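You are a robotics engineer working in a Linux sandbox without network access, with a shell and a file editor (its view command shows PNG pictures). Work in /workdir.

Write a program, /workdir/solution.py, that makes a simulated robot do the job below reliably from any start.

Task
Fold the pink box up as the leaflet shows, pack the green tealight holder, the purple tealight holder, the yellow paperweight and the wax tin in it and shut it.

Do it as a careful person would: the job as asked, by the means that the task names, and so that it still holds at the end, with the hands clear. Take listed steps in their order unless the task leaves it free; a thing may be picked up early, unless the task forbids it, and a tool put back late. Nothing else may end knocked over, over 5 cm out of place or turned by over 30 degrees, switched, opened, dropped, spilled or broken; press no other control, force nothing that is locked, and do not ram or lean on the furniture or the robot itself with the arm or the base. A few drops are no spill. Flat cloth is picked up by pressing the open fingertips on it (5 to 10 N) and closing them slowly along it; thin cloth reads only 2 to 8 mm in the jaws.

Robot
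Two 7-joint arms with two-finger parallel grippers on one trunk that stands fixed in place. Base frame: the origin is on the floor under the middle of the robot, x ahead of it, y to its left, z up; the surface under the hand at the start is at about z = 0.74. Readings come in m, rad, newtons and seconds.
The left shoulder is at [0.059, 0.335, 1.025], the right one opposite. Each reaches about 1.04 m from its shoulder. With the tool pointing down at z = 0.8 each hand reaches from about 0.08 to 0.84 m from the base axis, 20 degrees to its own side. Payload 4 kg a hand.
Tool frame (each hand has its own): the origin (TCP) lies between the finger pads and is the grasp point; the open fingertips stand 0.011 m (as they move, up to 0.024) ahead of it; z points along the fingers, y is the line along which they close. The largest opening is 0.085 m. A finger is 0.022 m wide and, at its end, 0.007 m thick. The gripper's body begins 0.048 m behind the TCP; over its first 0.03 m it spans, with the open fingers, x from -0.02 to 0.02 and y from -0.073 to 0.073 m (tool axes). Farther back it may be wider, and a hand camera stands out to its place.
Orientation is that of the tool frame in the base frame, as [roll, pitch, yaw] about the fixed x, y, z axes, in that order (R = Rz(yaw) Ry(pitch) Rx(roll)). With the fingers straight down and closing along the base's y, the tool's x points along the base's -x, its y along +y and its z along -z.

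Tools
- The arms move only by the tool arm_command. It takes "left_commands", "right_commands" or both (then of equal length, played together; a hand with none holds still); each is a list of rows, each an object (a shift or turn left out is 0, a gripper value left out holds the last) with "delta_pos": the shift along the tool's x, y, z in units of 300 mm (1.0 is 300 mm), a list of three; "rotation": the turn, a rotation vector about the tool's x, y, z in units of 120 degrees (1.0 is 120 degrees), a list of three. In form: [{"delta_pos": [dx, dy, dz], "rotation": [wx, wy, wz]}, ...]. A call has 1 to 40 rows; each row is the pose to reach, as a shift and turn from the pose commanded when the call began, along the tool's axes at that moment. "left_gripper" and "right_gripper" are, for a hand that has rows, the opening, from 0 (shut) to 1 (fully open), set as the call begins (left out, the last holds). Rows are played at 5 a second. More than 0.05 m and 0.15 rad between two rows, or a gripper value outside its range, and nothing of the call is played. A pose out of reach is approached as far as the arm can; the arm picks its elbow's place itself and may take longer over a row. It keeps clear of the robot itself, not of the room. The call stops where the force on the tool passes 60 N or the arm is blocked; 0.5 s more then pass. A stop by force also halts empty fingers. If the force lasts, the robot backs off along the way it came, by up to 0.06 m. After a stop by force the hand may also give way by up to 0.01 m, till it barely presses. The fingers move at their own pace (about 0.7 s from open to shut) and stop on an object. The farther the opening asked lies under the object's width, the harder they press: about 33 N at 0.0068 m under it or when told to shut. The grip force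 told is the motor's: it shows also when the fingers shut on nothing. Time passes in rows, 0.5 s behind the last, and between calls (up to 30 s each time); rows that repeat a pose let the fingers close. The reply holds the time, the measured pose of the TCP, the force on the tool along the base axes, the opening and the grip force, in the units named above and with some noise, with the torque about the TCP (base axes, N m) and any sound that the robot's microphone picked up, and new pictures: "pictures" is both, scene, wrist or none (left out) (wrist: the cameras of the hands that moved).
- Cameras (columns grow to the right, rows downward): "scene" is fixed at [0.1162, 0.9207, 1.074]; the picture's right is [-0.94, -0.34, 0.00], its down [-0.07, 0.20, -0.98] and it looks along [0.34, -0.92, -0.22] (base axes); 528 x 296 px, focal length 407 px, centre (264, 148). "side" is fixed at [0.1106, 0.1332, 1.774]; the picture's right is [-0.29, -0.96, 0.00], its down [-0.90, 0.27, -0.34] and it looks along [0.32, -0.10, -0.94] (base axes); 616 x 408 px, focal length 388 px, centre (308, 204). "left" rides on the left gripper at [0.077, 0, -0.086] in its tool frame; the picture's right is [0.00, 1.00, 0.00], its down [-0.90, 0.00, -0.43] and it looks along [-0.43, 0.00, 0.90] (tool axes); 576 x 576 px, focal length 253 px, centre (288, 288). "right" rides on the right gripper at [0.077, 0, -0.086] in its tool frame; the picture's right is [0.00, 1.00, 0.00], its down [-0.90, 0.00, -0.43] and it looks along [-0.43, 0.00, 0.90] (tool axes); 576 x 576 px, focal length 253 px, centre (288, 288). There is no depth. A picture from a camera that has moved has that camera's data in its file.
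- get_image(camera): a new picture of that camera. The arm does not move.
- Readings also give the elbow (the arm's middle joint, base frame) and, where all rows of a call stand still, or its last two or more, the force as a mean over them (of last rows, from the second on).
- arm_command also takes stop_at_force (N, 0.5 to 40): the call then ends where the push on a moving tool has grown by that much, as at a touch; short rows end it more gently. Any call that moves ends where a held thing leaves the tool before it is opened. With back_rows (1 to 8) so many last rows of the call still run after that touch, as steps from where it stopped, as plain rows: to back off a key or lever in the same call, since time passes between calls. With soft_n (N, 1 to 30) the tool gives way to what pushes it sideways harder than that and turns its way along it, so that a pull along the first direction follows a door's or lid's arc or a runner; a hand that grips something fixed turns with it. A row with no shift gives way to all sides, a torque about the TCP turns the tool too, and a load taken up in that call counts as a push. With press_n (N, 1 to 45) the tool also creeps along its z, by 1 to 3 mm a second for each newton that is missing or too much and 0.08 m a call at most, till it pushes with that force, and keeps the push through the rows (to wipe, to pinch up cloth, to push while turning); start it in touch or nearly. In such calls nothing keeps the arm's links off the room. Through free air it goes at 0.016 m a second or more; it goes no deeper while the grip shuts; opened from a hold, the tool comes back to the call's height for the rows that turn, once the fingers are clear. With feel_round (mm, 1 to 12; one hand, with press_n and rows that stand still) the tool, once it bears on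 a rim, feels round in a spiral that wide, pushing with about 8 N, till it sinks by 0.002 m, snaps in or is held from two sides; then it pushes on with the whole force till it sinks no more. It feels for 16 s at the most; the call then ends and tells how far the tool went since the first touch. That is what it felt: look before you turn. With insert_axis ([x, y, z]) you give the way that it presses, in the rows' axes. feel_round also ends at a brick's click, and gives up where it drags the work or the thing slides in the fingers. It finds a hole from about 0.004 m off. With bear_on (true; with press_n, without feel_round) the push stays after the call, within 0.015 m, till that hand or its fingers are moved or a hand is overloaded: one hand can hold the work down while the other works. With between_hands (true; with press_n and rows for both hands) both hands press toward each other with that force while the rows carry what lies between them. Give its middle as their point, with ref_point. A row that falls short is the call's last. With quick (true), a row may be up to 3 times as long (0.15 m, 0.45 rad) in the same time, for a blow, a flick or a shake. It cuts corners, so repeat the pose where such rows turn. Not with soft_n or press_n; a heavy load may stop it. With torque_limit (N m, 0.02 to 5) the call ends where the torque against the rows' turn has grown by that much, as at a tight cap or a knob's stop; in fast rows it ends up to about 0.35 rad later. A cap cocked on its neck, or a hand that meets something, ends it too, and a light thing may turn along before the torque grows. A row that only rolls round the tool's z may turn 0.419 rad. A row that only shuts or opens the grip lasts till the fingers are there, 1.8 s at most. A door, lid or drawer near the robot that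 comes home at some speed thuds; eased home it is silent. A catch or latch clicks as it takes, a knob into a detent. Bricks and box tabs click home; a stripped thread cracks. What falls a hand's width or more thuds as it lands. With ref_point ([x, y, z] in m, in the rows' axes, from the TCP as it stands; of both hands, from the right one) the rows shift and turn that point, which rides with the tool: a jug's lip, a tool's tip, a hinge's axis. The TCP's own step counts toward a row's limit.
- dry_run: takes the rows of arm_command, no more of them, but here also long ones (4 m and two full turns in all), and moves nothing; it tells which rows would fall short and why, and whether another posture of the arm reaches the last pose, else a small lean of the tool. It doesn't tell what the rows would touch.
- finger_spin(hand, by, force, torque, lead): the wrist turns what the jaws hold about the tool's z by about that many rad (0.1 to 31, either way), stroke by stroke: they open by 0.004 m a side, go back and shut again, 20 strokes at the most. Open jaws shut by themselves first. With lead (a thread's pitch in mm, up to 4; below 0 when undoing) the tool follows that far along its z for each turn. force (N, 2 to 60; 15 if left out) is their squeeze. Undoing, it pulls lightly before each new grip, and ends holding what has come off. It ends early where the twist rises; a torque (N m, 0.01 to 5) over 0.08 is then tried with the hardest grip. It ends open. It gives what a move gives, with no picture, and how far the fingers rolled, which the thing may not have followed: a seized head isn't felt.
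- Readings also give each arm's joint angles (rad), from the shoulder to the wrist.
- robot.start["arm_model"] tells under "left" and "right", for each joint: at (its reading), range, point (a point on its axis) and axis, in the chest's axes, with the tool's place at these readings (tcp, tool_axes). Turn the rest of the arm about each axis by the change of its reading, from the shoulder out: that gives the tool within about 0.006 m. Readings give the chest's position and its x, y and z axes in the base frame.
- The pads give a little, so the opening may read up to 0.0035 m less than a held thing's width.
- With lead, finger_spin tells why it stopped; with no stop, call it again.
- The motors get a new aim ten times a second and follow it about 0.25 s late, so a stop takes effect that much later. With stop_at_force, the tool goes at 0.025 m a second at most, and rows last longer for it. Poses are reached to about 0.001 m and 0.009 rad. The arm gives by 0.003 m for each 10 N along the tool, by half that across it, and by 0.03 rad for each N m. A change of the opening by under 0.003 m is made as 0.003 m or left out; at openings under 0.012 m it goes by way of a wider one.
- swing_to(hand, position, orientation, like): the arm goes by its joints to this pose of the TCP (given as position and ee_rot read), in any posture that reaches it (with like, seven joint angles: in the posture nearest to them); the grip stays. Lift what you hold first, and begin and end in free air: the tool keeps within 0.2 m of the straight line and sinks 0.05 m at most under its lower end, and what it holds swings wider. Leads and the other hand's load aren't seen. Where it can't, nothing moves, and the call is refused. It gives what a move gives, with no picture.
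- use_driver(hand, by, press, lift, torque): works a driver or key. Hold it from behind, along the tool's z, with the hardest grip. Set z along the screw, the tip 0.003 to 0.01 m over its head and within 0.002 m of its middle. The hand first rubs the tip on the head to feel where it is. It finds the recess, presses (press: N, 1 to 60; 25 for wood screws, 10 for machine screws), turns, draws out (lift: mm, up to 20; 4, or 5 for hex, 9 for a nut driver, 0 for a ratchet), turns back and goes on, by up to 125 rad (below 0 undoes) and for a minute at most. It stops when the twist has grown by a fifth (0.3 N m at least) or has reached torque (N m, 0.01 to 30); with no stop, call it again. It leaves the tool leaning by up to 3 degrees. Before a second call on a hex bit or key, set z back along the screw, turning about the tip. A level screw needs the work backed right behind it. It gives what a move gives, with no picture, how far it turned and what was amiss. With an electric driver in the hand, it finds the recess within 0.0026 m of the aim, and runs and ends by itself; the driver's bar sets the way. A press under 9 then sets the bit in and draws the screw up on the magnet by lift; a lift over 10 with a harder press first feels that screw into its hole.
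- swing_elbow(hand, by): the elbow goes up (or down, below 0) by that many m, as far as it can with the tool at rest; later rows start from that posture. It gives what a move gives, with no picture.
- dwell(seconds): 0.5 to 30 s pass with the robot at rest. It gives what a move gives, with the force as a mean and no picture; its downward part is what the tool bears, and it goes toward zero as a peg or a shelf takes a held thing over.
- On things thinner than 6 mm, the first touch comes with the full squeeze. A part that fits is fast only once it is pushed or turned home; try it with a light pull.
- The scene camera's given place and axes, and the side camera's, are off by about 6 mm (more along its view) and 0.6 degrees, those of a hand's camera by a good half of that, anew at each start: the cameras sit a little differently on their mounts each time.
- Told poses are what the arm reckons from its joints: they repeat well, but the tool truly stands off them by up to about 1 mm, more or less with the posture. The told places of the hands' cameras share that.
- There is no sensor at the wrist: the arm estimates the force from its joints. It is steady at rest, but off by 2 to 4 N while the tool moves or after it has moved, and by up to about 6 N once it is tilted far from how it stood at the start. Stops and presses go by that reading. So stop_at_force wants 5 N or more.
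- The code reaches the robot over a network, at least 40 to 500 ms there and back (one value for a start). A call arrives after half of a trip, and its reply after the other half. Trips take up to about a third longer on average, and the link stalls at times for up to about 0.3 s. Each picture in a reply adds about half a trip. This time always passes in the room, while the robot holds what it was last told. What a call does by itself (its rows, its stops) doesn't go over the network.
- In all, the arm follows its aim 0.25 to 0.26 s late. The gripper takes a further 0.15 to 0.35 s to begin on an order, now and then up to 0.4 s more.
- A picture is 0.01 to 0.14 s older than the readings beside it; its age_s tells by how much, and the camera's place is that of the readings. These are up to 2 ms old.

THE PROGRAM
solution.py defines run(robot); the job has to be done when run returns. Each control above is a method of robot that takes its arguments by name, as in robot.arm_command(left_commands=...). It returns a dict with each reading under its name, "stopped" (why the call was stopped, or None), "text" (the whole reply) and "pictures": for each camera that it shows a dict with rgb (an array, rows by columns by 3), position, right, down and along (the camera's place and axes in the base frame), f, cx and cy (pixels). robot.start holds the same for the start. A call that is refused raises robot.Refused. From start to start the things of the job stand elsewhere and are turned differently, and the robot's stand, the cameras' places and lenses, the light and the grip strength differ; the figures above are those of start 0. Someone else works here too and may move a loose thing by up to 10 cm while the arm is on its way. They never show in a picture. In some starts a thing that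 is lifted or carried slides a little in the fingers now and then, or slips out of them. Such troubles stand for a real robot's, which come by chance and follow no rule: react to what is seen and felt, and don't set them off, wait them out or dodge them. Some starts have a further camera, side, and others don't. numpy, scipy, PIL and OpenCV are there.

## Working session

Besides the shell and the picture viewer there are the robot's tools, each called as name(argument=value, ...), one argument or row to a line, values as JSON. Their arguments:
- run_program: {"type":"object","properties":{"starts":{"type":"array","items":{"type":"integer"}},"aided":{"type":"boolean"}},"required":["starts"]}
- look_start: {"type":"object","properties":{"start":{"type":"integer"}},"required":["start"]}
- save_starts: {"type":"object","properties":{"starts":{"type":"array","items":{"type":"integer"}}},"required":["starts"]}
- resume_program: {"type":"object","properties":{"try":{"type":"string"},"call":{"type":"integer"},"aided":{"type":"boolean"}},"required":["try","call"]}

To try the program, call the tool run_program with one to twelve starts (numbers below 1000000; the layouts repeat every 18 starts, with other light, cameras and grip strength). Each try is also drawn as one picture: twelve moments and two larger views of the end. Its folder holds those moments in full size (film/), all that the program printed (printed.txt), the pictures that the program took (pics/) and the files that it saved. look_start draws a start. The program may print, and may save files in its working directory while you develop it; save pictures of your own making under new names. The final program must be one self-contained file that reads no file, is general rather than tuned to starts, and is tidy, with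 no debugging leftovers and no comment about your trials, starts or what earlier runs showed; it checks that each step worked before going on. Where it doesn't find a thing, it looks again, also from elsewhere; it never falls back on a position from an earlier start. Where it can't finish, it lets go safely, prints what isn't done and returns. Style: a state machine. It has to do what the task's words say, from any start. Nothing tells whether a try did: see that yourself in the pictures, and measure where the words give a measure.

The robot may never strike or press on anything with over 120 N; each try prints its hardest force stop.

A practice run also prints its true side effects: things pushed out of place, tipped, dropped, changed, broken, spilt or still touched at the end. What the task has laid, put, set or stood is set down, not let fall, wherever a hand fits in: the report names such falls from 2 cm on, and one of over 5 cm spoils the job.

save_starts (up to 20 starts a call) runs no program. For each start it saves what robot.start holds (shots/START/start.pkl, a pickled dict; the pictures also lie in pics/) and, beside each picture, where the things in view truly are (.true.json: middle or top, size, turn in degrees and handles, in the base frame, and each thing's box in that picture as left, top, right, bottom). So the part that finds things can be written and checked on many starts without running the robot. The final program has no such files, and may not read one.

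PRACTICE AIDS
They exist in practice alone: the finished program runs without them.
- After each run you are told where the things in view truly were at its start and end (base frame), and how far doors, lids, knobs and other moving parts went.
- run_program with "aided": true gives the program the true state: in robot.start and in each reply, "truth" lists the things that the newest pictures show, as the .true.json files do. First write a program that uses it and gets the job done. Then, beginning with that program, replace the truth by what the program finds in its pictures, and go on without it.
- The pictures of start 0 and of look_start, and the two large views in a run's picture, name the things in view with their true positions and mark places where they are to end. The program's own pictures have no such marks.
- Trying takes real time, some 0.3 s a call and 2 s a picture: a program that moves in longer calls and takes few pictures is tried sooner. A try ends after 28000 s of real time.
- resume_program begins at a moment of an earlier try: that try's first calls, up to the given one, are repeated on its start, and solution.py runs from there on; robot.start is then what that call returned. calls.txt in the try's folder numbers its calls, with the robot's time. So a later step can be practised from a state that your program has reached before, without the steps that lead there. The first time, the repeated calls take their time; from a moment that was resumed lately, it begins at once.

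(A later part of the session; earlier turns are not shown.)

```bash
cd /workdir && cat dev/aid.py dev/p4.py dev/mk.sh dev/lg.sh dev/loc.py; cat dev/sim.py
```

```text
# ======== development only
import json, time
np.set_printoptions(suppress=True)
SHORT={'left side':'Ls','right side':'Rs','left front ear':'LF','right front ear':'RF','left back ear':'LB','right back ear':'RB','front wall':'fw','wall top':'top','inner wall':'in','back wall':'bw','lid':'lid','flap':'flap','left wing':'Lw','right wing':'Rw'}
class Spy:
    def __init__(s,robot,model=None):
        s.r=robot; s.Refused=getattr(robot,'Refused',RuntimeError); s.start=dict(robot.start); s.T={}; s.n=0; s.job=None; s.seen={}
        if 'left_position' not in s.start: s.start={**robot.dwell(seconds=.5),**s.start}
        if 'arm_model' not in s.start: s.start['arm_model']=model
        s.note(s.start)
    def note(s,rep):
        t=rep.get('truth',[]); t=t['things'] if isinstance(t,dict) else t
        s.T.update({x['name']:x for x in t}); s.seen={x['name']:x for x in t}
    def angles(s): return {n[9:].replace('lid ',''):t['now'] for n,t in s.T.items() if 'now' in t}
    def state(s):
        A=s.angles(); b=s.T.get('pink box',{})
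        return ' '.join('%s=%.0f'%(v,A[k]) for k,v in SHORT.items() if abs(A.get(k,0))>.9)+' %s %s %s'%(b.get('centre'),b.get('yaw'),b.get('tilt'))
    def get_image(s,camera):
        rep=s.r.get_image(camera=camera); s.n+=1; s.note(rep)
        s.log('#%d pic %s %s'%(s.n,camera,s.state()))
        if rep['pictures']:
            with open('looks.jsonl','a') as f: f.write(json.dumps({'n':s.n,'cam':camera,'truth':s.T,'tools':{h:s.job.arms.pose(h).tolist() for h in HANDS},'gaps':{h:s.job.arms.gap(h) for h in HANDS},'box':s.job.eyes.box.tolist(),'creases':s.job.eyes.creases})+'\n')
        return rep
    def log(s,t):
        with open(vars(s.r).get('logname','log.txt'),'a') as f: f.write(t+'\n')
    def swing_to(s,**k):
        try: rep=s.r.swing_to(**k)
        except s.Refused as e: s.log('   ! swing refused %s'%e); print('  swing refused',s.n); raise
        s.n+=1; s.note(rep); h=k['hand']; s.log('#%d t=%.0f swing_to %s q%s\n      %s'%(s.n,rep['t'],h,np.round(np.degrees(rep[h+'_joint angles'])).astype(int),s.state())); return rep
    def dwell(s,**k): s.n+=1; return s.r.dwell(**k)
    def arm_command(s,**k):
        import inspect
        rep=s.r.arm_command(**k); s.n+=1; s.note(rep); B=np.linalg.inv(s.job.eyes.box)
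        who='<'.join('%s:%d'%(f.function,f.lineno) for f in inspect.stack(0)[2:5])
        out='#%d t=%.0f %s'%(s.n,rep['t'],who)
        for h in HANDS:
            if h+'_commands' in k:
                T=pose(np.array(rep[h+'_position'])*1000,Rotation.from_euler('xyz',rep[h+'_ee_rot']).as_matrix()); g=rep[h+'_opening']*1000
                out+=' | %s%d %s F%s g%.1f q%s'%(h[0],len(k[h+'_commands']),np.round(moved(B@T,[0,0,tip_ahead(g)]),1),np.round(B[:3,:3]@rep[h+'_force']).astype(int),g,np.round(np.degrees(rep[h+'_joint angles'])).astype(int))
        s.log(out+'\n      '+s.state())
        for l in rep['text'].split('\n'):
            if l and not l.startswith(('t:','left_','right_','chest','left joints','right joints')):
                s.log('   ! '+l)
                if 'held thing' not in l: print('  !#%d'%s.n,who,l[:150])
        return rep
class TruthEyes:
    def __init__(s,arms):
        s.arms=arms; s.spy=arms.robot; s.creases={n:0. for n in PANELS}; s.things={}; s.box=np.eye(4); s.update()
    def update(s):
        T=s.spy.T
        if 'pink box' not in T: return
        b=T['pink box']; s.box=pose([b['centre'][0]*1000,b['centre'][1]*1000,740],turn(UP,b['yaw']))
        s.creases.update(s.spy.angles())
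        for n in THINGS:
            if n in T: s.things[n]=(np.array(T[n]['centre'])*1000,T[n]['yaw']+30 if 'yellow' in n else None)
    def survey(s): s.track('left'); s.track('right')
    def track(s,hand): s.spy.get_image(camera=hand); s.update()
    def measure(s,hand,name,guess):
        s.track(hand); return s.creases[name]+(s.creases['wall top'] if name=='inner wall' else 0)
    def find(s,hand,name): s.track(hand)
    def places(s): return np.array([p for p,_ in s.things.values()])
    def finger_room(s,name,az): return 30
    def card_points(s):
        F=panel_frames(s.creases)
        return np.vstack([moved(s.box@F[n],[(*(np.array(a)*(1-t)+np.array(b)*t),1.5) for a,b in zip(p[1],p[1][1:]+p[1][:1]) for t in np.arange(0,1,.2)]) for n,p in PANELS.items()])
    def inspect(s): s.track('left'); s.track('right')
def dev_run(robot,first=0,last=99,model=None,truth=True,tries=2):
    global Eyes
    if truth: Eyes=TruthEyes
    spy=Spy(robot,model); job=Job(spy); spy.job=job
    if first:
        job.arms.clicks=int(first>5)
        job.eyes.survey()
    for k,(title,action) in enumerate(STATES):
        if not first<=k<=last: continue
        for attempt in range(tries):
            try:
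                action(job); print(k,'#%d t=%.0f'%(spy.n,job.arms.now['t']),spy.state() if k in (4,5,10,16) else '',robot.report() if 'logname' in vars(robot) else ''); break
            except Trouble as t:
                print(k,title,'#%d'%spy.n,'TROUBLE',t,spy.state(),robot.report() if 'logname' in vars(robot) else ''); job.retreat(*HANDS)
        else: return job
    print([(n[:3],np.round(moved(np.linalg.inv(job.eyes.box),np.array(spy.T[n]['centre'])*1000)).tolist(),spy.T[n]['tilt']) for n in THINGS if n in spy.T])
    return job


def run(robot):
    job, state, failures = Job(robot), 0, 0
    while state < len(STATES):
        title, action = STATES[state]
        try:
            action(job)
            state, failures = state + 1, 0
        except (Trouble, robot.Refused) as trouble:
            print('%s: %s' % (title, trouble))
            failures += 1
            job.retreat(*HANDS)
            if failures == 3:
                print('not done: ' + ', '.join(title for title, _ in STATES[state:]))
                return
#!/bin/bash
# usage: mk.sh 'python body of run' [start for arm_model]
cd /workdir
{ cat dev/p1.py dev/p2a.py; [ -f dev/p2b.py ] && cat dev/p2b.py; cat dev/p3.py dev/aid.py
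python3 -c "
import pickle; print('MODEL=',pickle.load(open('shots/${2:-7}/start.pkl','rb'))['arm_model'])"
echo "def run(robot):"; echo "$1" | sed 's/^/    /'; } > solution.py
python3 -m py_compile solution.py
#!/bin/bash
# lg.sh run from count [keep-regex of angles to drop]
python3 - "$@" <<'P'
import sys,re,glob
run,a,n=sys.argv[1],int(sys.argv[2]),int(sys.argv[3]); drop=sys.argv[4] if len(sys.argv)>4 else 'XX'
f=run if '/' in run else glob.glob('/workdir/runs/%s*/log.txt'%run)[0]
for blk in re.split(r'\n(?=#)',open(f).read()):
    k=int(re.match(r'#(\d+)',blk).group(1))
    if a<=k<a+n and ' pic ' not in blk:
        t=re.sub(r'<[a-z_<>]*:\d*| t=\d+| q7 -?\d+'+('' if len(sys.argv)>5 else r'| q\[[^]]*\]'),'',blk); t=re.sub(r'\b(%s)=-?\d+ '%drop,'',t); t=re.sub(r'; the commanded.*','',t); print(re.sub(r'\s+',' ',t).replace('[ ','[')[:230])
P
import sys,os,pickle,time; sys.path.insert(0,'dev')
import sim
from sim import *
from lay import LAY
SRC=''.join(open('dev/%s.py'%f).read() for f in ('p1','p2a','p3','aid')); open('dev/_all.py','w').write(SRC)
P={}; exec(compile(SRC,'dev/_all.py','exec'),P)
P['Arms'].compliance=lambda s,h: np.eye(3)*.53
def fk(M,q):
    R=np.eye(3);t=np.zeros(3);Pt=[];A=[]
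    for p,a,d in zip(M['P'],M['A'],q-M['q0']):
        Pt.append(R@p+t);A.append(R@a);r=cv2.Rodrigues(a*d)[0];t=R@(p-r@p)+t;R=R@r
    return R@M['tcp']+t,R@np.array(M['tool_axes']).T,np.array(Pt),np.array(A)
class Loc(Sim):
    Refused=RuntimeError
    def __init__(s,start,stage=0,**kw):
        T=LAY[start]; S=pickle.load(open('shots/%d/start.pkl'%start,'rb')); s.S=S; s.names4=list(P['THINGS']); s.logname='dev/loc%d.log'%start; open(s.logname,'w')
        items=[(*T[n]['centre'][:2],T[n]['size'][0]/2,T[n]['size'][2],T[n]['yaw'] if 'yellow' in n else None) for n in s.names4]
        s.M={h:dict(S['arm_model'][h]) for h in HANDS}; s.Q={}; s.chest=np.array(S['chest position']); s.worst={}; s.clicked=stage>5
        for h,M in s.M.items(): M['P']=np.array(M['point']); M['A']=np.array(M['axis']); M['A']/=np.linalg.norm(M['A'],axis=1)[:,None]; M['q0']=np.array(M['at']); s.Q[h]=M['q0'].copy()
        pk={};q0={}
        if stage>4: pk={n:(133 if 'side' in n else 162) for n,*_ in PAN[:6]}
        if stage>5: pk.update({'front wall':91,'wall top':98,'inner wall':108}); q0={n:90 for n in ('left side','right side','left front ear','right front ear','front wall','wall top','inner wall')}
        if stage>9: pk.update({'lid flap':110,'left lid wing':170,'right lid wing':170})
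        if stage>10: pk.update({'back wall':78})
        Sim.__init__(s,items=[(x+3,y,*r) for x,y,*r in items],peaks=pk,q0=q0,**{**dict(My=1.05,mu_t=.5,mu_cc=.7,mu_p=.7,mu_f=.6),**kw})
        d,m=s.d,s.m; b=T['pink box']; y=np.radians(b['yaw']); d.qpos[:7]=[*b['centre'][:2],.7415,np.cos(y/2),0,0,np.sin(y/2)]
        if stage>5 and abs(b['yaw'])<104 or stage>5 and b['yaw']<0: d.qpos[:2]-=min(.1,max(0,b['centre'][0]-.39))*np.array([-np.sin(y),np.cos(y)])
        if stage>14: items=[(*(d.qpos[:2]+np.array([[np.cos(y),-np.sin(y)],[np.sin(y),np.cos(y)]])@P['THINGS'][n].slot/1000),0,i[3]+.006) for n,i in zip(s.names4,items)]
        for k in range(4): a=m.jnt_qposadr[m.body('it%d'%k).jntadr[0]]; d.qpos[a:a+7]=[*items[k][:2],.7402+items[k][3]/2,1,0,0,0]
        for h in HANDS:
            a=m.joint(h).qposadr[0]; R=Rot.from_euler('xyz',S[h+'_ee_rot']); p=np.array(S[h+'_position']); d.qpos[a:a+7]=[*p,*R.as_quat(scalar_first=True)]; s.cmd[h]=(p,R); s.aim(h,p,R)
        d.qvel[:]=0; s.steps(100); s.start={**s.reply(),'arm_model':S['arm_model'],'chest position':S['chest position'],'chest axes':S['chest axes']}; s.worst={}
    def ik(s,h,p,R):
        M=s.M[h]; q=s.Q[h]; lo,hi=np.array(M['range']).T
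        for _ in range(8):
            t,Rr,Pt,A=fk(M,q); e=np.r_[p-s.chest-t,.2*cv2.Rodrigues(R@Rr.T)[0].ravel()]
            if np.linalg.norm(e)<3e-4: break
            J=np.vstack([np.cross(A,t-Pt).T,.2*A.T]); q=np.clip(q+J.T@np.linalg.solve(J@J.T+1e-4*np.eye(6),e),lo,hi)
        s.Q[h]=q; s.bad('ik',-np.linalg.norm(e)*1000); s.bad('q7',175-abs(np.degrees(q[6])))
    def bad(s,k,v):
        if v<s.worst.get(k,(1e9,))[0]: s.worst[k]=(round(float(v)),round(s.d.time))
    def report(s):
        w,s.worst=s.worst,{}; f,s.maxf=s.maxf,0
        return ' '.join('%s=%d@%d'%(k,*v) for k,v in w.items() if v[0]<{'ik':-1,'q7':15,'gap':12}[k])+(' F%.0f'%f if f>45 else '')
    def arm_command(s,**kw):
        T={}
        for h in HANDS:
            p,R=s.cmd[h]; T[h]=[(p+R.apply(np.array(r['delta_pos'])*.3),(R*Rot.from_rotvec(np.array(r['rotation'])*np.radians(120))).as_matrix()) for r in kw.get(h+'_commands',[])]
            last=(p,R.as_matrix())
            for t in T[h]:
                assert np.linalg.norm(t[0]-last[0])<.05 and Rot.from_matrix(t[1]@last[1].T).magnitude()<.15; last=t; s.ik(h,*t)
            T[h]=T[h] or [last]*40
        for a,b in zip(T['left'],T['right']):
            B=P['HAND_BALLS']; s.bad('gap',P['clearance'](P['pose'](a[0]*1000,a[1]),P['moved'](P['pose'](b[0]*1000,b[1]),B[:,:3]),B[:,3]))
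        return Sim.arm_command(s,**kw)
    def swing_to(s,**k): raise RuntimeError('no swing locally')
    def reply(s,stop=None):
        r=Sim.reply(s,stop); d=s.d
        if s.locked() and not s.clicked: s.clicked=True; d.eq_active[-3:]=True; r['text']+='\nheard: click, click'
        for h in HANDS: r[h+'_joint angles']=s.Q[h].tolist(); r[h+'_elbow']=fk(s.M[h],s.Q[h])[2][3]+s.chest
        for k,n in enumerate(s.names4):
            b=d.body('it%d'%k); M=b.xmat.reshape(3,3); r['truth'].append({'name':n,'centre':np.round(b.xpos,4).tolist(),'yaw':LAY[s.st][n]['yaw']+np.degrees(np.arctan2(M[1,0],M[0,0])),'tilt':round(float(np.degrees(np.arccos(min(1,M[2,2])))))})
        return r
if __name__=='__main__':
    first,last=int(sys.argv[1]),int(sys.argv[2])
    for st in map(int,sys.argv[3:]):
        print('=== start',st); Loc.st=st; s=Loc(st,first); t=time.time(); job=P['dev_run'](s,first,last,tries=1); print('%.0f s'%(time.time()-t),flush=True)
        pickle.dump((s.film,job.eyes.box),open('dev/film%d.pkl'%st,'wb'))
import mujoco, numpy as np, cv2, copy
from scipy.spatial.transform import Rotation as Rot
from scipy.spatial import ConvexHull
import os; KC=float(os.environ.get("KC",1)); KP=float(os.environ.get("KP",.02))
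HANDS=('left','right')
def mir(p): return [(-x,y) for x,y in p]
def sym(p): return p+mir(p)[::-1]
EF=[(88.5,-68.2),(134,-68.2),(134,-107.8),(124,-128.3),(88.5,-128.3)]; EB=[(88.5,68.2),(134,68.2),(134,104.3),(124,125.2),(88.5,125.2)]
SD=[(86.6,-68.2),(135.8,-68.2),(135.8,68.2),(86.6,68.2)]; WG=[(82.2,127),(90,128.8),(100.3,135.3),(111.3,148.8),(123.2,173.8),(123.2,231.8),(82.2,247.2)]
# name,parent,outline,pivot,axis,crease length
PAN=[('right side','base',SD,(86.6,0),(0,-1),136),('left side','base',mir(SD),(-86.6,0),(0,1),136),
('right front ear','right side',EF,(111,-68.2),(-1,0),46),('left front ear','left side',mir(EF),(-111,-68.2),(-1,0),46),
('right back ear','right side',EB,(111,68.2),(1,0),46),('left back ear','left side',mir(EB),(-111,68.2),(1,0),46),
('front wall','base',sym([(87.5,-71.6),(87.5,-120.7)]),(0,-71.6),(-1,0),173),('wall top','front wall',sym([(83.8,-120.7),(83.8,-127.6)]),(0,-120.7),(-1,0),168),
('inner wall','wall top',sym([(83.8,-127.6),(81,-174.4)]),(0,-127.6),(-1,0),168),
('back wall','base',sym([(86.6,71.6),(86.6,120.8)]),(0,71.6),(1,0),173),('lid','back wall',sym([(82.2,120.8),(82.2,253.6)]),(0,120.8),(1,0),164),
('lid flap','lid',sym([(77.2,253.6),(65.7,294.3)]),(0,253.6),(1,0),154),
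('right lid wing','lid',WG,(82.2,190),(0,-1),120),('left lid wing','lid',mir(WG),(-82.2,190),(0,1),120)]
def fm(a,s=1e-3): return ' '.join('%.6g'%(x*s) for x in np.ravel(a))
def build(mu_cc,mu_t,mu_p,mu_f,items):
    meshes=[]
    def mesh(n,v): meshes.append('<mesh name="%s" vertex="%s"/>'%(n,fm(v))); return n
    prism=lambda o:[(x,y,z) for x,y in o for z in (-1.5,1.5)]
    def rects(R): return ''.join('<geom class="c" type="box" pos="%s" size="%s"/>'%(fm([(a+b)/2,(c+d)/2,0]),fm([(b-a)/2,(d-c)/2,1.5])) for a,b,c,d in R)
    def kids(par):
        s=''
        for n,p,o,pv,ax,L in PAN:
            if p==par: s+='<body name="%s"><joint name="%s" pos="%s 0" axis="%d %d 0" armature="3e-5" damping="%g" stiffness="1"/><geom class="c" mesh="%s"/>%s</body>'%(n,n,fm(pv),*ax,L*4e-5,mesh(n,prism(o)),kids(n)+(rects([(31,64,-177.4,-170),(-64,-31,-177.4,-170)]) if n=='inner wall' else ''))
        return s
    box='<body name="base" pos="0 0 0.7415"><freejoint/>%s%s</body>'%(rects([(-86.6,86.6,-62.4,71.6),(-86.6,86.6,-71.6,-66.8),(-86.6,-66,-66.8,-62.4),(66,86.6,-66.8,-62.4),(-29.5,29.5,-66.8,-62.4)]),kids('base'))
    ex=lambda pts,w:[(x,y,z) for y,z in pts for x in (-w,w)]
    f0=-25.6
    mesh('pad',ex([(f0,51),(f0+4.2,51),(f0+7.5,48),(f0+7.5,13.5),(f0,13.5)],11)); mesh('rib',ex([(f0+4.2,51),(f0+13.5,41),(f0+13.5,13.5),(f0+2,13.5)],7.5))
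    mesh('fol',ex([(f0+2,13),(f0+13.5,15),(5,2),(3,-5),(-22,1)],13.5)); mesh('spr',ex([(-5,4),(4,-5),(42,40),(33,48)],19.5)); mesh('cpl',ex([(-5,0),(5,-3),(11,47),(1,49)],9)); mesh('drv',ex([(-5,-6),(-5,6),(35,2),(35,-9)],10))
    hands='';eq='';act='';ten=''
    for h in HANDS:
        f=''
        for k,q in (('a','1 0 0 0'),('b','0 0 0 1')):
            n=h+k; sg=1 if k=='a' else -1
            f+=f'''<body name="{n}drv" pos="0 {sg*.0306} .0549" quat="{q}"><joint name="{n}drv" axis="1 0 0" range="0 .83" armature=".005" damping=".1" solreflimit=".005 1"/><geom class="g" mesh="drv"/>
<body name="{n}cpl" pos="0 .0315 -.0041"><joint axis="1 0 0" range="-1.57 0" stiffness="{KC}" springref="{KP/KC}" armature=".001" solreflimit=".005 1" solimplimit=".95 .99 .001"/><geom class="g" mesh="cpl"/></body></body>
<body name="{n}spr" pos="0 {sg*.0132} .0609" quat="{q}"><joint axis="1 0 0" range="-.2967 .85" armature=".001" stiffness=".05" springref="2.62" damping=".00125"/><geom class="g" mesh="spr"/>
<body name="{n}fol" pos="0 .055 .0375"><joint axis="1 0 0" pos="0 -.018 .0065" range="-.8727 .8727" armature=".001"/><geom class="g" mesh="fol"/><geom class="g" mesh="rib"/><geom class="g" name="{n}pad" mesh="pad" friction="{mu_p}" priority="2"/><site name="{n}pad" pos="0 {f0/1000} .032"/></body></body>'''
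            eq+=f'<connect anchor="0 0 0" body1="{n}fol" body2="{n}cpl" solimp=".95 .99 .001" solref=".005 1"/>'
        eq+=f'<joint joint1="{h}adrv" joint2="{h}bdrv" solimp=".95 .99 .001" solref=".005 1"/>'
        ten+=f'<fixed name="{h}"><joint joint="{h}adrv" coef=".5"/><joint joint="{h}bdrv" coef=".5"/></fixed>'
        hands+=f'''<body name="{h}aim" mocap="true"><site name="{h}aim"/></body><body name="{h}"><freejoint name="{h}"/><inertial pos="0 0 0" mass="1.5" diaginertia=".01 .01 .01"/><site name="{h}tcp"/>
<body name="{h}b" pos="0 0 -.1384"><geom class="g" type="box" size=".02 .037 .012" pos="0 0 .066"/><geom class="g" type="cylinder" size=".04 .03" pos="0 0 .024"/><geom class="g" type="cylinder" size=".047 .08" pos="0 0 -.086"/><geom class="g" type="box" size=".02 .022 .015" pos=".075 0 .036"/>{f}</body></body>'''
        for i,(kp,kv) in enumerate([(1900,100)]*3+[(33,1.3)]*3): act+=f'<position site="{h}tcp" refsite="{h}aim" gear="{fm(np.eye(6)[i],1)}" kp="{kp}" kv="{kv}"/>'
        act+=f'<position tendon="{h}" kp="100" kv="5" forcerange="-3.6 3.6"/>'
    it=''
    for k,p in enumerate(items):
        x,y,r,h,yaw=(*p,.026,.022,None)[:5] if len(p)==2 else p
        shape='type="cylinder" size="%g %g"'%(r,h/2) if yaw is None else 'type="mesh" mesh="%s"'%mesh('it%d'%k,[(r*1000*np.cos(np.radians(yaw+a)),r*1000*np.sin(np.radians(yaw+a)),z*h*500) for a in range(0,360,60) for z in (-1,1)])
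        it+='<body name="it%d" pos="%g %g %g"><freejoint/><geom %s mass=".06" contype="1" conaffinity="15"/></body>'%(k,x,y,.7431+h/2,shape)
    xml=f'''<mujoco><compiler angle="radian"/><option timestep="0.002" integrator="implicitfast" cone="elliptic" impratio="10" noslip_iterations="3"><flag multiccd="enable"/></option>
<default><geom solref=".004 1" solimp=".95 .99 .001"/><default class="c"><geom type="mesh" density="170" friction="{mu_cc}" contype="1" conaffinity="15"/></default><default class="g"><geom type="mesh" density="500" friction="{mu_f}" priority="1" contype="2" conaffinity="9"/></default></default>
<asset>{''.join(meshes)}</asset><worldbody><geom type="plane" size="2 2 1" pos="0 0 .74" friction="{mu_t}" priority="1" contype="8" conaffinity="3"/>{box}{hands}{it}</worldbody><contact><pair geom1="leftapad" geom2="leftbpad" solref=".004 1" solimp=".95 .99 .001"/><pair geom1="rightapad" geom2="rightbpad" solref=".004 1" solimp=".95 .99 .001"/></contact><tendon>{ten}</tendon><equality>{eq}<joint name="latch" joint1="inner wall" polycoef="1.5708 0 0 0 0" active="false"/><joint joint1="wall top" polycoef="1.5708 0 0 0 0" active="false"/><joint joint1="front wall" polycoef="1.5708 0 0 0 0" active="false"/></equality><actuator>{act}</actuator></mujoco>'''
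    xml=xml.replace('<body name="left','<body gravcomp="1" name="left').replace('<body name="right','<body gravcomp="1" name="right')
    for n,*_ in PAN: xml=xml.replace('<body gravcomp="1" name="%s"'%n,'<body name="%s"'%n)
    return mujoco.MjModel.from_xml_string(xml)
class Sim:
    def __init__(s,mu_cc=.5,mu_t=.45,mu_p=.8,mu_f=.5,My=1.,ratio=.57,peaks={},items=(),off=(0,0,0),q0={},mi=.06):
        s.m=m=build(mu_cc,mu_t,mu_p,mu_f,items); s.d=d=mujoco.MjData(m); s.names=[p[0] for p in PAN]; s.ratio=ratio; s.off=off
        s.j=np.array([m.joint(n).id for n in s.names]); s.q=m.jnt_qposadr[s.j]; s.My=np.array([p[5] for p in PAN])*My/1000
        s.peak=np.radians([max(10,peaks.get(n,10)) for n in s.names]); s.rest=s.restof(s.peak); d.qpos[s.q]=[np.radians(q0[n]) if n in q0 else r for n,r in zip(s.names,s.rest)]; d.eq_active[-3:]=bool(q0); s.cmd={}; s.grip={h:1. for h in HANDS}; s.gq={h:0. for h in HANDS}; s.film=[]; s.maxf=0; s.heard=''
        for h,y in (('left',-.3),('right',.3)):
            a=m.joint(h).qposadr[0]; d.qpos[a:a+7]=[y,0,1,0,0,1,0]; s.cmd[h]=(np.array([y,0,1.]),Rot.from_quat([0,1,0,0])); s.aim(h,*s.cmd[h])
        s.steps(100); s.start=s.reply()
    def restof(s,p): return np.maximum(0,s.ratio*(p-np.radians(10)))
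    def aim(s,h,p,R): i=s.m.body(h+'aim').mocapid[0]; s.d.mocap_pos[i]=p; s.d.mocap_quat[i]=R.as_quat(scalar_first=True)
    def steps(s,n):
        m,d=s.m,s.d
        for _ in range(n//5):
            q=d.qpos[s.q]; up=q>s.peak; s.rest=np.where(up,s.rest+s.restof(q)-s.restof(s.peak),s.rest); s.peak=np.maximum(s.peak,q)
            e=s.peak-s.rest; lo=np.maximum(0,s.rest-e-q)*s.ratio; s.rest=s.rest-lo; s.peak=s.peak-lo/s.ratio
            m.jnt_stiffness[s.j]=s.My/(s.peak-s.rest); m.qpos_spring[s.q]=s.rest
            for k,h in enumerate(HANDS):
                w=np.arcsin(.037/.0575)-np.arcsin((.037-(1-s.grip[h])*.0426)/.0575)+(.06 if s.grip[h]==0 else 0); s.gq[h]+=np.clip(w-s.gq[h],-.012,.012); d.ctrl[7*k+6]=s.gq[h]
            mujoco.mj_step(m,d,5)
    def meas(s,h): b=s.d.body(h); return b.xpos.copy(),Rot.from_matrix(b.xmat.reshape(3,3))
    def force(s,h): k=7*HANDS.index(h); return -s.cmd_R(h).apply(s.d.actuator_force[k:k+3])
    def cmd_R(s,h): return Rot.from_quat(s.d.mocap_quat[s.m.body(h+'aim').mocapid[0]],scalar_first=True)
    def locked(s): return s.d.qpos[s.q][6:9].sum()>4.62 and s.d.qpos[s.q][6]>1.45
    def ang(s): return dict(zip(s.names,np.degrees(s.d.qpos[s.q])))
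    def reply(s,stop=None):
        d=s.d; r={'t':d.time,'stopped':stop,'text':'t:'+('\nsound: '+s.heard if s.heard else ''),'pictures':{}}; s.heard=''
        for k,h in enumerate(HANDS):
            p,R=s.meas(h); r.update({h+'_position':p,h+'_ee_rot':R.as_euler('xyz'),h+'_force':np.round(s.force(h),1),h+'_opening':float(np.linalg.norm(d.site(h+'apad').xpos-d.site(h+'bpad').xpos)),h+'_finger_force':round(float(d.actuator_force[7*k+6])*9.2,1),h+'_joint angles':[0]*7})
        b=d.body('base'); M=b.xmat.reshape(3,3)
        r['truth']=[{'name':'pink box '+n,'now':a} for n,a in s.ang().items()]+[{'name':'pink box','centre':np.round(b.xpos+[s.off[0]/1000,s.off[1]/1000,0],4).tolist(),'yaw':round(float(np.degrees(np.arctan2(M[1,0],M[0,0])))+s.off[2],1),'tilt':round(float(np.degrees(np.arccos(min(1,M[2,2])))))}]
        return r
    def get_image(s,camera): return s.reply()
    def dwell(s,seconds): s.steps(int(seconds*500)); return s.reply()
    def arm_command(s,stop_at_force=None,pictures=None,**kw):
        hs=[h for h in HANDS if h+'_commands' in kw]; base=dict(s.cmd); stop=None; f0={h:s.force(h) for h in hs}
        for h in hs: s.grip[h]=kw.get(h+'_gripper',s.grip[h])
        for i in range(len(kw[hs[0]+'_commands'])):
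            prev=dict(s.cmd); new={}
            for h in hs: r=kw[h+'_commands'][i]; p,R=base[h]; new[h]=(p+R.apply(np.array(r['delta_pos'])*.3),R*Rot.from_rotvec(np.array(r['rotation'])*np.radians(120)))
            n=20 if not stop_at_force else max(20,int(max(np.linalg.norm(new[h][0]-prev[h][0]) for h in hs)/.00025))
            dR={h:(prev[h][1].inv()*new[h][1]).as_rotvec() for h in hs}; RR={h:prev[h][1]*Rot.from_rotvec(np.outer(np.arange(1,n+1)/n,dR[h])) for h in hs}
            for k in range(n):
                for h in hs: t=(k+1)/n; s.cmd[h]=(prev[h][0]*(1-t)+new[h][0]*t,RR[h][k]); s.aim(h,*s.cmd[h])
                s.steps(5)
                if stop_at_force and any(np.linalg.norm(s.force(h)-f0[h])>stop_at_force+5 for h in hs): stop='the force on the tool changed by as much as was asked'; break
            if any(np.linalg.norm(s.force(h))>60 for h in hs): stop='force over 60'
            s.maxf=max([s.maxf]+[np.linalg.norm(s.force(h)) for h in hs])
            if stop:
                for h in HANDS: s.cmd[h]=s.meas(h); s.aim(h,*s.cmd[h])
                break
        s.steps(200); s.film.append((s.d.geom_xpos.copy(),s.d.geom_xmat.copy())); return s.reply(stop)
    def draw(s,frames,views=((0,0),),c=(0,0,40),sc=1.6,size=(320,260),out='dev/a.png',cols=4):
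        m=s.m; ims=[]
        for i in frames:
            P,M=s.film[i]
            for azm,el in views:
                a,e=np.radians([azm,el]); v=np.array([np.cos(e)*np.cos(a),np.cos(e)*np.sin(a),np.sin(e)]); r=np.array([-np.sin(a),np.cos(a),0]); u=np.cross(v,r)
                X,Y=np.meshgrid(np.arange(size[0]),np.arange(size[1])); im=np.full((size[1],size[0],3),235,np.uint8); zb=np.full(im.shape[:2],-1e9)
                for g in range(1,m.ngeom):
                    z=m.geom_size[g]
                    if m.geom_type[g]==7: k=m.geom_dataid[g]; V=m.mesh_vert[m.mesh_vertadr[k]:m.mesh_vertadr[k]+m.mesh_vertnum[k]]
                    elif m.geom_type[g]==6: V=np.array([[i,j,k] for i in (-1,1) for j in (-1,1) for k in (-1,1)])*z
                    else: V=np.array([[z[0]*np.cos(t),z[0]*np.sin(t),k*z[1]] for t in np.arange(12)*np.pi/6 for k in (-1,1)])
                    W=(V@M[g].reshape(3,3).T+P[g]-[0,0,.74])*1000-c; Q=np.stack([size[0]/2+sc*W@r,size[1]/2-sc*W@u,W@v],1); H=ConvexHull(Q)
                    n=m.body(m.geom_bodyid[g]).name; card=n in s.names or n=='base'; col=np.array([(250,150,180),(120,200,120),(130,160,250),(240,200,90)][('ear' in n)+2*('wing' in n or 'inner' in n)+3*('flap' in n or 'top' in n)] if card else (110,110,110))
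                    for t,q in zip(H.simplices,H.equations):
                        if q[2]>1e-4:
                            mk=np.zeros(im.shape[:2],np.uint8); cv2.fillConvexPoly(mk,np.round(Q[t,:2]*16).astype(np.int32),1,shift=4); yy,xx=np.nonzero(mk); zz=np.minimum(-(q[0]*xx+q[1]*yy+q[3])/q[2],Q[t,2].max()); ok=zz>zb[yy,xx]
                            nn=q[:3]*[sc,sc,1]; nn/=np.linalg.norm(nn); zb[yy[ok],xx[ok]]=zz[ok]; im[yy[ok],xx[ok]]=col*(.45+.55*abs(nn@[.3,-.5,.8]))
                cv2.putText(im,str(i),(3,12),0,.4,(0,0,0)); ims.append(im)
        ims+=[ims[0]*0]*(-len(ims)%cols); cv2.imwrite(out,np.vstack([np.hstack(ims[k:k+cols]) for k in range(0,len(ims),cols)])[...,::-1])

def tray(**kw):
    pk={**{n:(133 if 'side' in n else 162) for n,*_ in PAN[:6]},'front wall':91,'wall top':98,'inner wall':108,**kw.pop('peaks',{})}
    return Sim(peaks=pk,q0={n:90 for n in ('left side','right side','left front ear','right front ear','front wall','wall top','inner wall')},**kw)
```

```bash
cd /workdir && cat dev/fit0.py dev/fit1.py dev/rect.py dev/m.py dev/lay.py; ls shots/0 shots/0/pics; cat shots/0/pics/*left*.true.json | head -c 3000; ls start0 start0/pics
```

```text
import numpy as np, cv2, sys, glob, json
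sys.path.insert(0,'dev')
from rect import load
from scipy.spatial.transform import Rotation as Rot
from scipy.optimize import least_squares
from scipy.ndimage import map_coordinates
from PIL import Image, ImageDraw
np.set_printoptions(precision=2,suppress=True,linewidth=200)
def pink(rgb):
    f=rgb.astype(np.float32); return (f[...,0]+f[...,2]-2*f[...,1])
def cam(c,m):
    R=np.column_stack([c['right'],c['down'],c['along']]); return c['position']+R@m[:3]/1000, R@Rot.from_rotvec(np.radians(m[3:])).as_matrix()
def proj(c,m,b,P):
    a=np.radians(b[2]); W=np.stack([b[0]+P[:,0]*np.cos(a)-P[:,1]*np.sin(a),b[1]+P[:,0]*np.sin(a)+P[:,1]*np.cos(a),740+P[:,2]],1)/1000
    p,R=cam(c,m); Q=(W-p)@R; return np.stack([c['cx']-.5+c['f']*Q[:,0]/Q[:,2],c['cy']-.5+c['f']*Q[:,1]/Q[:,2]],1)
def samples(segs):
    P=[];N=[];I=[]
    for k,(a,b) in enumerate(segs):
        for sg in (1,-1):
            A,Bb=np.array(a)*[sg,1],np.array(b)*[sg,1]; L=np.linalg.norm(Bb-A); d=(Bb-A)/L; n=np.array([d[1],-d[0]])*sg
            for t in np.arange(3,L-2.9,3): P.append([*(A+t*d),3]); N.append([*n,0]); I.append((k,t/L))
    return np.array(P),np.array(N),np.array(I)
def edges(c,m,b,P,N,w):
    u=proj(c,m,b,P); d=proj(c,m,b,P+N)-u; T=np.stack([N[:,1],-N[:,0],N[:,2]],1); t=proj(c,m,b,P+T)-u
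    n=np.stack([t[:,1],-t[:,0]],1); n/=np.linalg.norm(n,axis=1)[:,None]; n*=np.sign((n*d).sum(1))[:,None]
    s=np.arange(-w-3,w+3.01,.5); S=u[:,None]+s[None,:,None]*n[:,None]
    v=map_coordinates(c['pk'],[S[...,1],S[...,0]],order=1,cval=np.nan); br=map_coordinates(c['rgb'][...,0].astype('f'),[S[...,1],S[...,0]],order=1)
    g=v[:,:-4]-v[:,4:]; g=np.nan_to_num(g,nan=-99); i=g[:,4:-4].argmax(1)+4; r=np.arange(len(u))
    hi=v[r,i-3]; lo=v[r,np.minimum(i+7,len(s)-1)]
    ww=np.clip(np.stack([g[r,i+k] for k in range(-3,4)],1)-.3*g[r,i][:,None],0,None); off=s[i+2]+.5*(ww*np.arange(-3,4)).sum(1)/(ww.sum(1)+1e-9)
    ok=(hi-lo>35)&(br[r,np.minimum(i+8,len(s)-1)]>110)&(hi>45)
    return u+off[:,None]*n,n,ok,(n*d).sum(1)
def fit(cs,b,segs):
    P,N,I=samples(segs); x=np.r_[b,np.zeros(12)]
    for w in (8,4,2,2):
        E=[edges(c,x[3+6*c['h']:9+6*c['h']],x[:3],P,N,w) for c in cs]
        def res(x,mm=False):
            out=[((e[0]-proj(c,x[3+6*c['h']:9+6*c['h']],x[:3],P))*e[1]).sum(1)[e[2]]/(e[3][e[2]] if mm else 1) for c,e in zip(cs,E)]
            return np.concatenate(out+[x[3:]/np.tile([3.5]*3+[.35]*3,2)])
        x=least_squares(res,x,loss='soft_l1',f_scale=.5).x
    r=res(x,True)[:-12]; J=np.concatenate([I[e[2]] for e in E])
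    return x,r,J
if __name__=='__main__':
    segs=[((0,-174),(33,-174)),((35,-177),(64,-177)),((66,-174),(81,-174)),((81,-174),(83,-127.5)),((88.5,-126.7),(124.2,-126.7)),((124.2,-126.7),(134.2,-106.7)),((134.2,-106.7),(134.2,-68)),((135.8,-68),(135.8,68)),((134.2,68),(134.2,103)),((134.2,103),(124.2,123.2)),((124.2,123.2),(100,123.2)),((100,135),(110,150)),((110,150),(122,175)),((122,180),(122,230)),((122,234),(82,246)),((75,253.6),(65,293.6)),((65,293.6),(0,293.6))]
    ims=[]
    for run,b in (('020_start7',(427,36,-103)),('020_start3',(441,16,-95))):
        cs=[]
        for f in sorted(glob.glob('runs/%s/pics/*.png'%run)):
            if '000_' in f: continue
            c=load(f); c['h']=int('right' in f); c['pk']=cv2.GaussianBlur(pink(c['rgb']),(0,0),.6); cs.append(c)
        x,r,J=fit(cs,b,segs); print(x,len(r),np.median(abs(r)))
        for k in range(len(segs)):
            m=J[:,0]==k; print(k,segs[k],m.sum(),np.polyval(np.polyfit(J[m,1],r[m],1),[0,1]) if m.sum()>5 else '')
        S=4; X,Y=np.meshgrid(np.arange(0,150,1/S),np.arange(310,100,-1/S)); X2,Y2=np.meshgrid(np.arange(0,150,1/S),np.arange(20,-190,-1/S))
        for c,(X,Y) in ((cs[3],(X,Y)),(cs[0],(X2,Y2))):
            u=proj(c,x[3:9],x[:3],np.stack([X.ravel(),Y.ravel(),0*X.ravel()+3],1)).astype('f').reshape(*X.shape,2); ims.append(cv2.remap(c['rgb'],u[...,0],u[...,1],cv2.INTER_CUBIC))
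        break
    im=Image.fromarray(np.hstack(ims)); d=ImageDraw.Draw(im)
    for k,y1 in enumerate((310,20)):
        for xx in range(0,150,10):
            for yy in range(0,210,10): d.point([(k*600+xx*4,yy*4),(k*600+xx*4+1,yy*4)],fill=(0,0,0))
            d.text((k*600+xx*4,0),str(xx),fill=(0,0,0))
        for yy in range(10,210,10): d.text((k*600,yy*4-5),str(y1-yy),fill=(0,0,0))
    im.save('dev/a.png')
from fit0 import *
import fit0
segs=[((0,-174),(30,-174)),((35,-177),(62,-177)),((66,-174),(81,-174)),((80.6,-174),(83.5,-127.5)),((90,-127.9),(123.5,-127.9)),((123.6,-127.9),(133.6,-107.5)),((133.6,-106.7),(133.6,-68)),((135.3,-68),(135.3,68)),((133.6,68),(133.6,103)),((133.6,104),(123.6,124.8)),((123.6,124.8),(104,124.8)),((100,135.5),(111,149)),((111,149),(123,174)),((122.8,176),(122.8,230)),((122.8,231.5),(84,246.2)),((76.8,253.6),(65.4,293.9)),((65,293.9),(0,293.9))]
P,N,I=samples(segs)
def pr(c,m,b,P,ex):
    u=proj(c,m,b,P); r=(u-287.5)/c['f']; return 287.5+c['f']*r*(1+ex[0]/100+ex[1]/100*(r*r).sum(1))[:,None]+ex[2:4]
for run,b in (('020_start7',(427,36,-103)),('020_start3',(441,16,-95))):
    cs=[]
    for f in sorted(glob.glob('runs/%s/pics/*.png'%run)):
        if '000_' in f: continue
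        c=load(f); c['h']=int('right' in f); c['pk']=cv2.GaussianBlur(pink(c['rgb']),(0,0),.6); cs.append(c)
    x,r,J=fit(cs,b,segs); print(run,x,np.median(abs(r)))
    E=[edges(c,x[3+6*c['h']:9+6*c['h']],x[:3],P,N,4) for c in cs]
    for name,use,pv in (('base',[0,0,0,0],0),('f',[1,0,0,0],0),('f+k',[1,1,0,0],0),('f+k+c',[1,1,1,1],0),('view',[0,0,0,0],1),('f+k+view',[1,1,0,0],1)):
        def res(y):
            out=[]
            for i,(c,e) in enumerate(zip(cs,E)):
                h=c['h']; m=y[3+6*h:9+6*h]+pv*y[23+6*i:29+6*i]
                out.append(((e[0]-pr(c,m,y[:3],P,y[15+4*h:19+4*h]*use))*e[1]).sum(1)[e[2]])
            return np.concatenate(out+[y[3:15]/np.tile([3.5]*3+[.35]*3,2),y[15:23]/5,y[23:]/np.tile([.7]*3+[.1]*3,len(cs))])
        s=least_squares(res,np.r_[x,np.zeros(8+6*len(cs))],loss='soft_l1',f_scale=.5); y=s.x
        print(' ',name,'%.3f'%np.median(abs(s.fun[:-20-6*len(cs)])),y[:23])
    print(y[23:].reshape(-1,6))
print(json.load(open(f.replace('.png','.json'))))
import numpy as np, json, cv2, sys
from PIL import Image, ImageDraw
def load(f):
    c=json.load(open(f.replace('.png','.json'))); c={k:np.array(v) for k,v in c.items()}; c['rgb']=np.array(Image.open(f).convert('RGB')); return c
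def rectify(c,cx,cy,yaw,x0,x1,y0,y1,s,z=0.743):
    X,Y=np.meshgrid(np.arange(x0,x1,1/s),np.arange(y1,y0,-1/s)); a=np.radians(yaw)
    P=np.stack([cx+(X*np.cos(a)-Y*np.sin(a))/1000,cy+(X*np.sin(a)+Y*np.cos(a))/1000,X*0+z],-1)-c['position']
    d=P@c['along']; u=c['cx']-0.5+c['f']*(P@c['right'])/d; v=c['cy']-0.5+c['f']*(P@c['down'])/d
    return cv2.remap(c['rgb'],u.astype('f'),v.astype('f'),cv2.INTER_CUBIC)
if __name__=='__main__':
    ims=[]
    for f,y0,y1 in (('runs/003_start17/pics/004_right.png',-190,-40),('runs/003_start17/pics/002_right.png',40,190)):
        im=Image.fromarray(rectify(load(f),0.443,-0.035,-88.2,-150,150,y0,y1,5)); d=ImageDraw.Draw(im)
        for x in range(-150,151,10): d.line([( (x+150)*5,0),((x+150)*5,12 if x%50 else 30)],fill=(0,0,0))
        for y in range(y0,y1+1,10): d.line([(0,(y1-y)*5),(15,(y1-y)*5)],fill=(0,0,0)); d.text((18,(y1-y)*5-5),str(y),fill=(0,0,0))
        ims.append(np.array(im))
    Image.fromarray(np.vstack(ims[::-1])).save('dev/a.png')
import sys
from PIL import Image
# usage: m.py out cols scale files[:x0,y0,x1,y1]
out,cols,sc=sys.argv[1],int(sys.argv[2]),float(sys.argv[3])
ims=[]
for f in sys.argv[4:]:
    c=None
    if ':' in f: f,c=f.split(':'); c=tuple(map(int,c.split(',')))
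    im=Image.open(f).convert('RGB')
    if c: im=im.crop(c)
    ims.append(im.resize((int(im.width*sc),int(im.height*sc)),Image.LANCZOS))
w=max(i.width for i in ims); h=max(i.height for i in ims)
W=Image.new('RGB',(w*cols,h*((len(ims)+cols-1)//cols)))
for k,i in enumerate(ims): W.paste(i,((k%cols)*w,(k//cols)*h))
W.save(out)
import json,glob,numpy as np,pickle
LAY={}
for s in range(18):
    T={}
    for f in glob.glob('shots/%d/pics/*.true.json'%s):
        for t in json.load(open(f))['things']: T[t['name']]=t
    LAY[s]=T
if __name__=='__main__':
  for s,T in LAY.items():
    b=T['pink box']; c=np.array(b['centre'][:2]); y=np.radians(b['yaw']); R=np.array([[np.cos(y),-np.sin(y)],[np.sin(y),np.cos(y)]])
    W=lambda x,y:np.round(c+R@[x/1000,y/1000],2)
    S=pickle.load(open('shots/%d/start.pkl'%s,'rb'))
    print(s,c,b['yaw'],'flap',W(0,300),'front',W(0,-185),'side' in S['pictures'],[tuple(int(v) for v in R.T@(np.array(T[n]['centre'][:2])-c)*1000) if n in T else None for n in ('green tealight holder','purple tealight holder','yellow paperweight','wax tin')],b['size'])
shots/0:
pics
start.pkl

shots/0/pics:
000_left.json
000_left.png
000_left.true.json
000_right.json
000_right.png
000_right.true.json
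000_scene.json
000_scene.png
000_scene.true.json
000_side.json
000_side.png
000_side.true.json
{"time_s": 0.0, "things": [{"name": "pink box", "centre": [0.583, 0.092, 0.741], "size": [0.173, 0.143, 0.003], "yaw": 104.0, "tilt": 0, "foot_top_z": [0.74, 0.743], "box": [131, 231, 253, 324]}, {"name": "green tealight holder", "centre": [0.561, 0.36, 0.751], "size": [0.052, 0.052, 0.022], "yaw": -7.0, "tilt": 0, "foot_top_z": [0.74, 0.762], "box": [329, 255, 361, 287]}, {"name": "pink box inside", "top": [0.581, 0.092, 0.743], "size": [0.146, 0.106], "yaw": 104.0}, {"name": "purple tealight holder", "centre": [0.29, -0.112, 0.751], "size": [0.052, 0.052, 0.022], "yaw": -128.0, "tilt": 0, "foot_top_z": [0.74, 0.762], "box": [0, 54, 26, 103]}, {"name": "yellow paperweight", "centre": [0.519, -0.205, 0.749], "size": [0.056, 0.048, 0.018], "yaw": -38.0, "tilt": 0, "foot_top_z": [0.74, 0.758], "box": [0, 232, 33, 265]}, {"name": "wax tin", "centre": [0.362, 0.289, 0.749], "size": [0.046, 0.046, 0.018], "yaw": 115.0, "tilt": 0, "foot_top_z": [0.74, 0.758], "box": [290, 119, 323, 158]}, {"name": "pink box right back ear", "centre": [0.463, 0.176, 0.741], "handles": [[0.444, 0.167, 0.741]], "moves": "turns", "axis": [-0.25, 0.97, 0.0], "pivot": [0.489, 0.183, 0.741], "now": 0.0, "shut_open": [90.0, 0.0], "box": [216, 192, 253, 232]}, {"name": "pink box left lid wing", "centre": [0.423, -0.052, 0.741], "handles": [[0.416, -0.069, 0.741]], "moves": "turns", "axis": [-0.97, -0.25, 0.0], "pivot": [0.422, -0.034, 0.741], "now": 0.0, "shut_open": [90.0, 0.0], "box": [55, 143, 116, 224]}, {"name": "pink box right side", "centre": [0.556, 0.2, 0.741], "moves": "turns", "axis": [0.97, 0.25, 0.0], "pivot": [0.562, 0.176, 0.741], "now": 0.0, "shut_open": [90.0, 0.0], "box": [226, 225, 277, 303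]}, {"name": "pink box left back ear", "centre": [0.518, -0.039, 0.741], "handles": [[0.495, -0.035, 0.741]], "moves": "turns", "axis": [-0.25, 0.97, 0.0], "pivot": [0.545, -0.033, 0.741], "now": 0.0, "shut_open": [90.0, 0.0], "box": [95, 227, 131, 264]}, {"name": "pink box right lid wing", "centre": [0.374, 0.142, 0.741], "handles": [[0.359, 0.154, 0.741]], "moves": "turns", "axis": [0.97, 0.25, 0.0], "pivot": [0.381, 0.125, 0.741], "now": 0.0, "shut_open": [90.0, 0.0], "box": [177, 108, 225, 197]}, {"name": "pink box lid", "centre": [0.402, 0.046, 0.741], "moves": "turns", "axis": [-0.25, 0.97, 0.0], "pivot": [0.466, 0.062, 0.741], "now": 0.0, "shut_open": [90.0, 0.0], "box": [70, 102, 212, 228]}, {"name": "pink box right front ear", "centre": [0.65, 0.224, 0.741], "handles": [[0.673, 0.225, 0.741]], "moves": "turns", "axis": [0.25, -0.97, 0.0], "pivot": [0.621, 0.217, 0.741], "now": -0.0, "shut_open": [90.0, 0.0], "box": [253, 297, 281, 328]}, {"name": "pink box back wall", "centre": [0.49, 0.068, 0.741], "moves": "turns", "axis": [-0.25, 0.97, 0.0], "pivot": [0.514, 0.074, 0.741], "now": -0.0, "shut_open": [90.0, 0.0], "box": [116, 200, 226, 256]}, {"name": "pink box lid flap", "centre": [0.318, 0.024, 0.741], "handles": [[0.305, 0.021, 0.741]], "moves": "turns", "axis"start0:
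pics

start0/pics:
000_left.json
000_left.png
000_right.json
000_right.png
000_scene.json
000_scene.png
000_side.json
000_side.png
```

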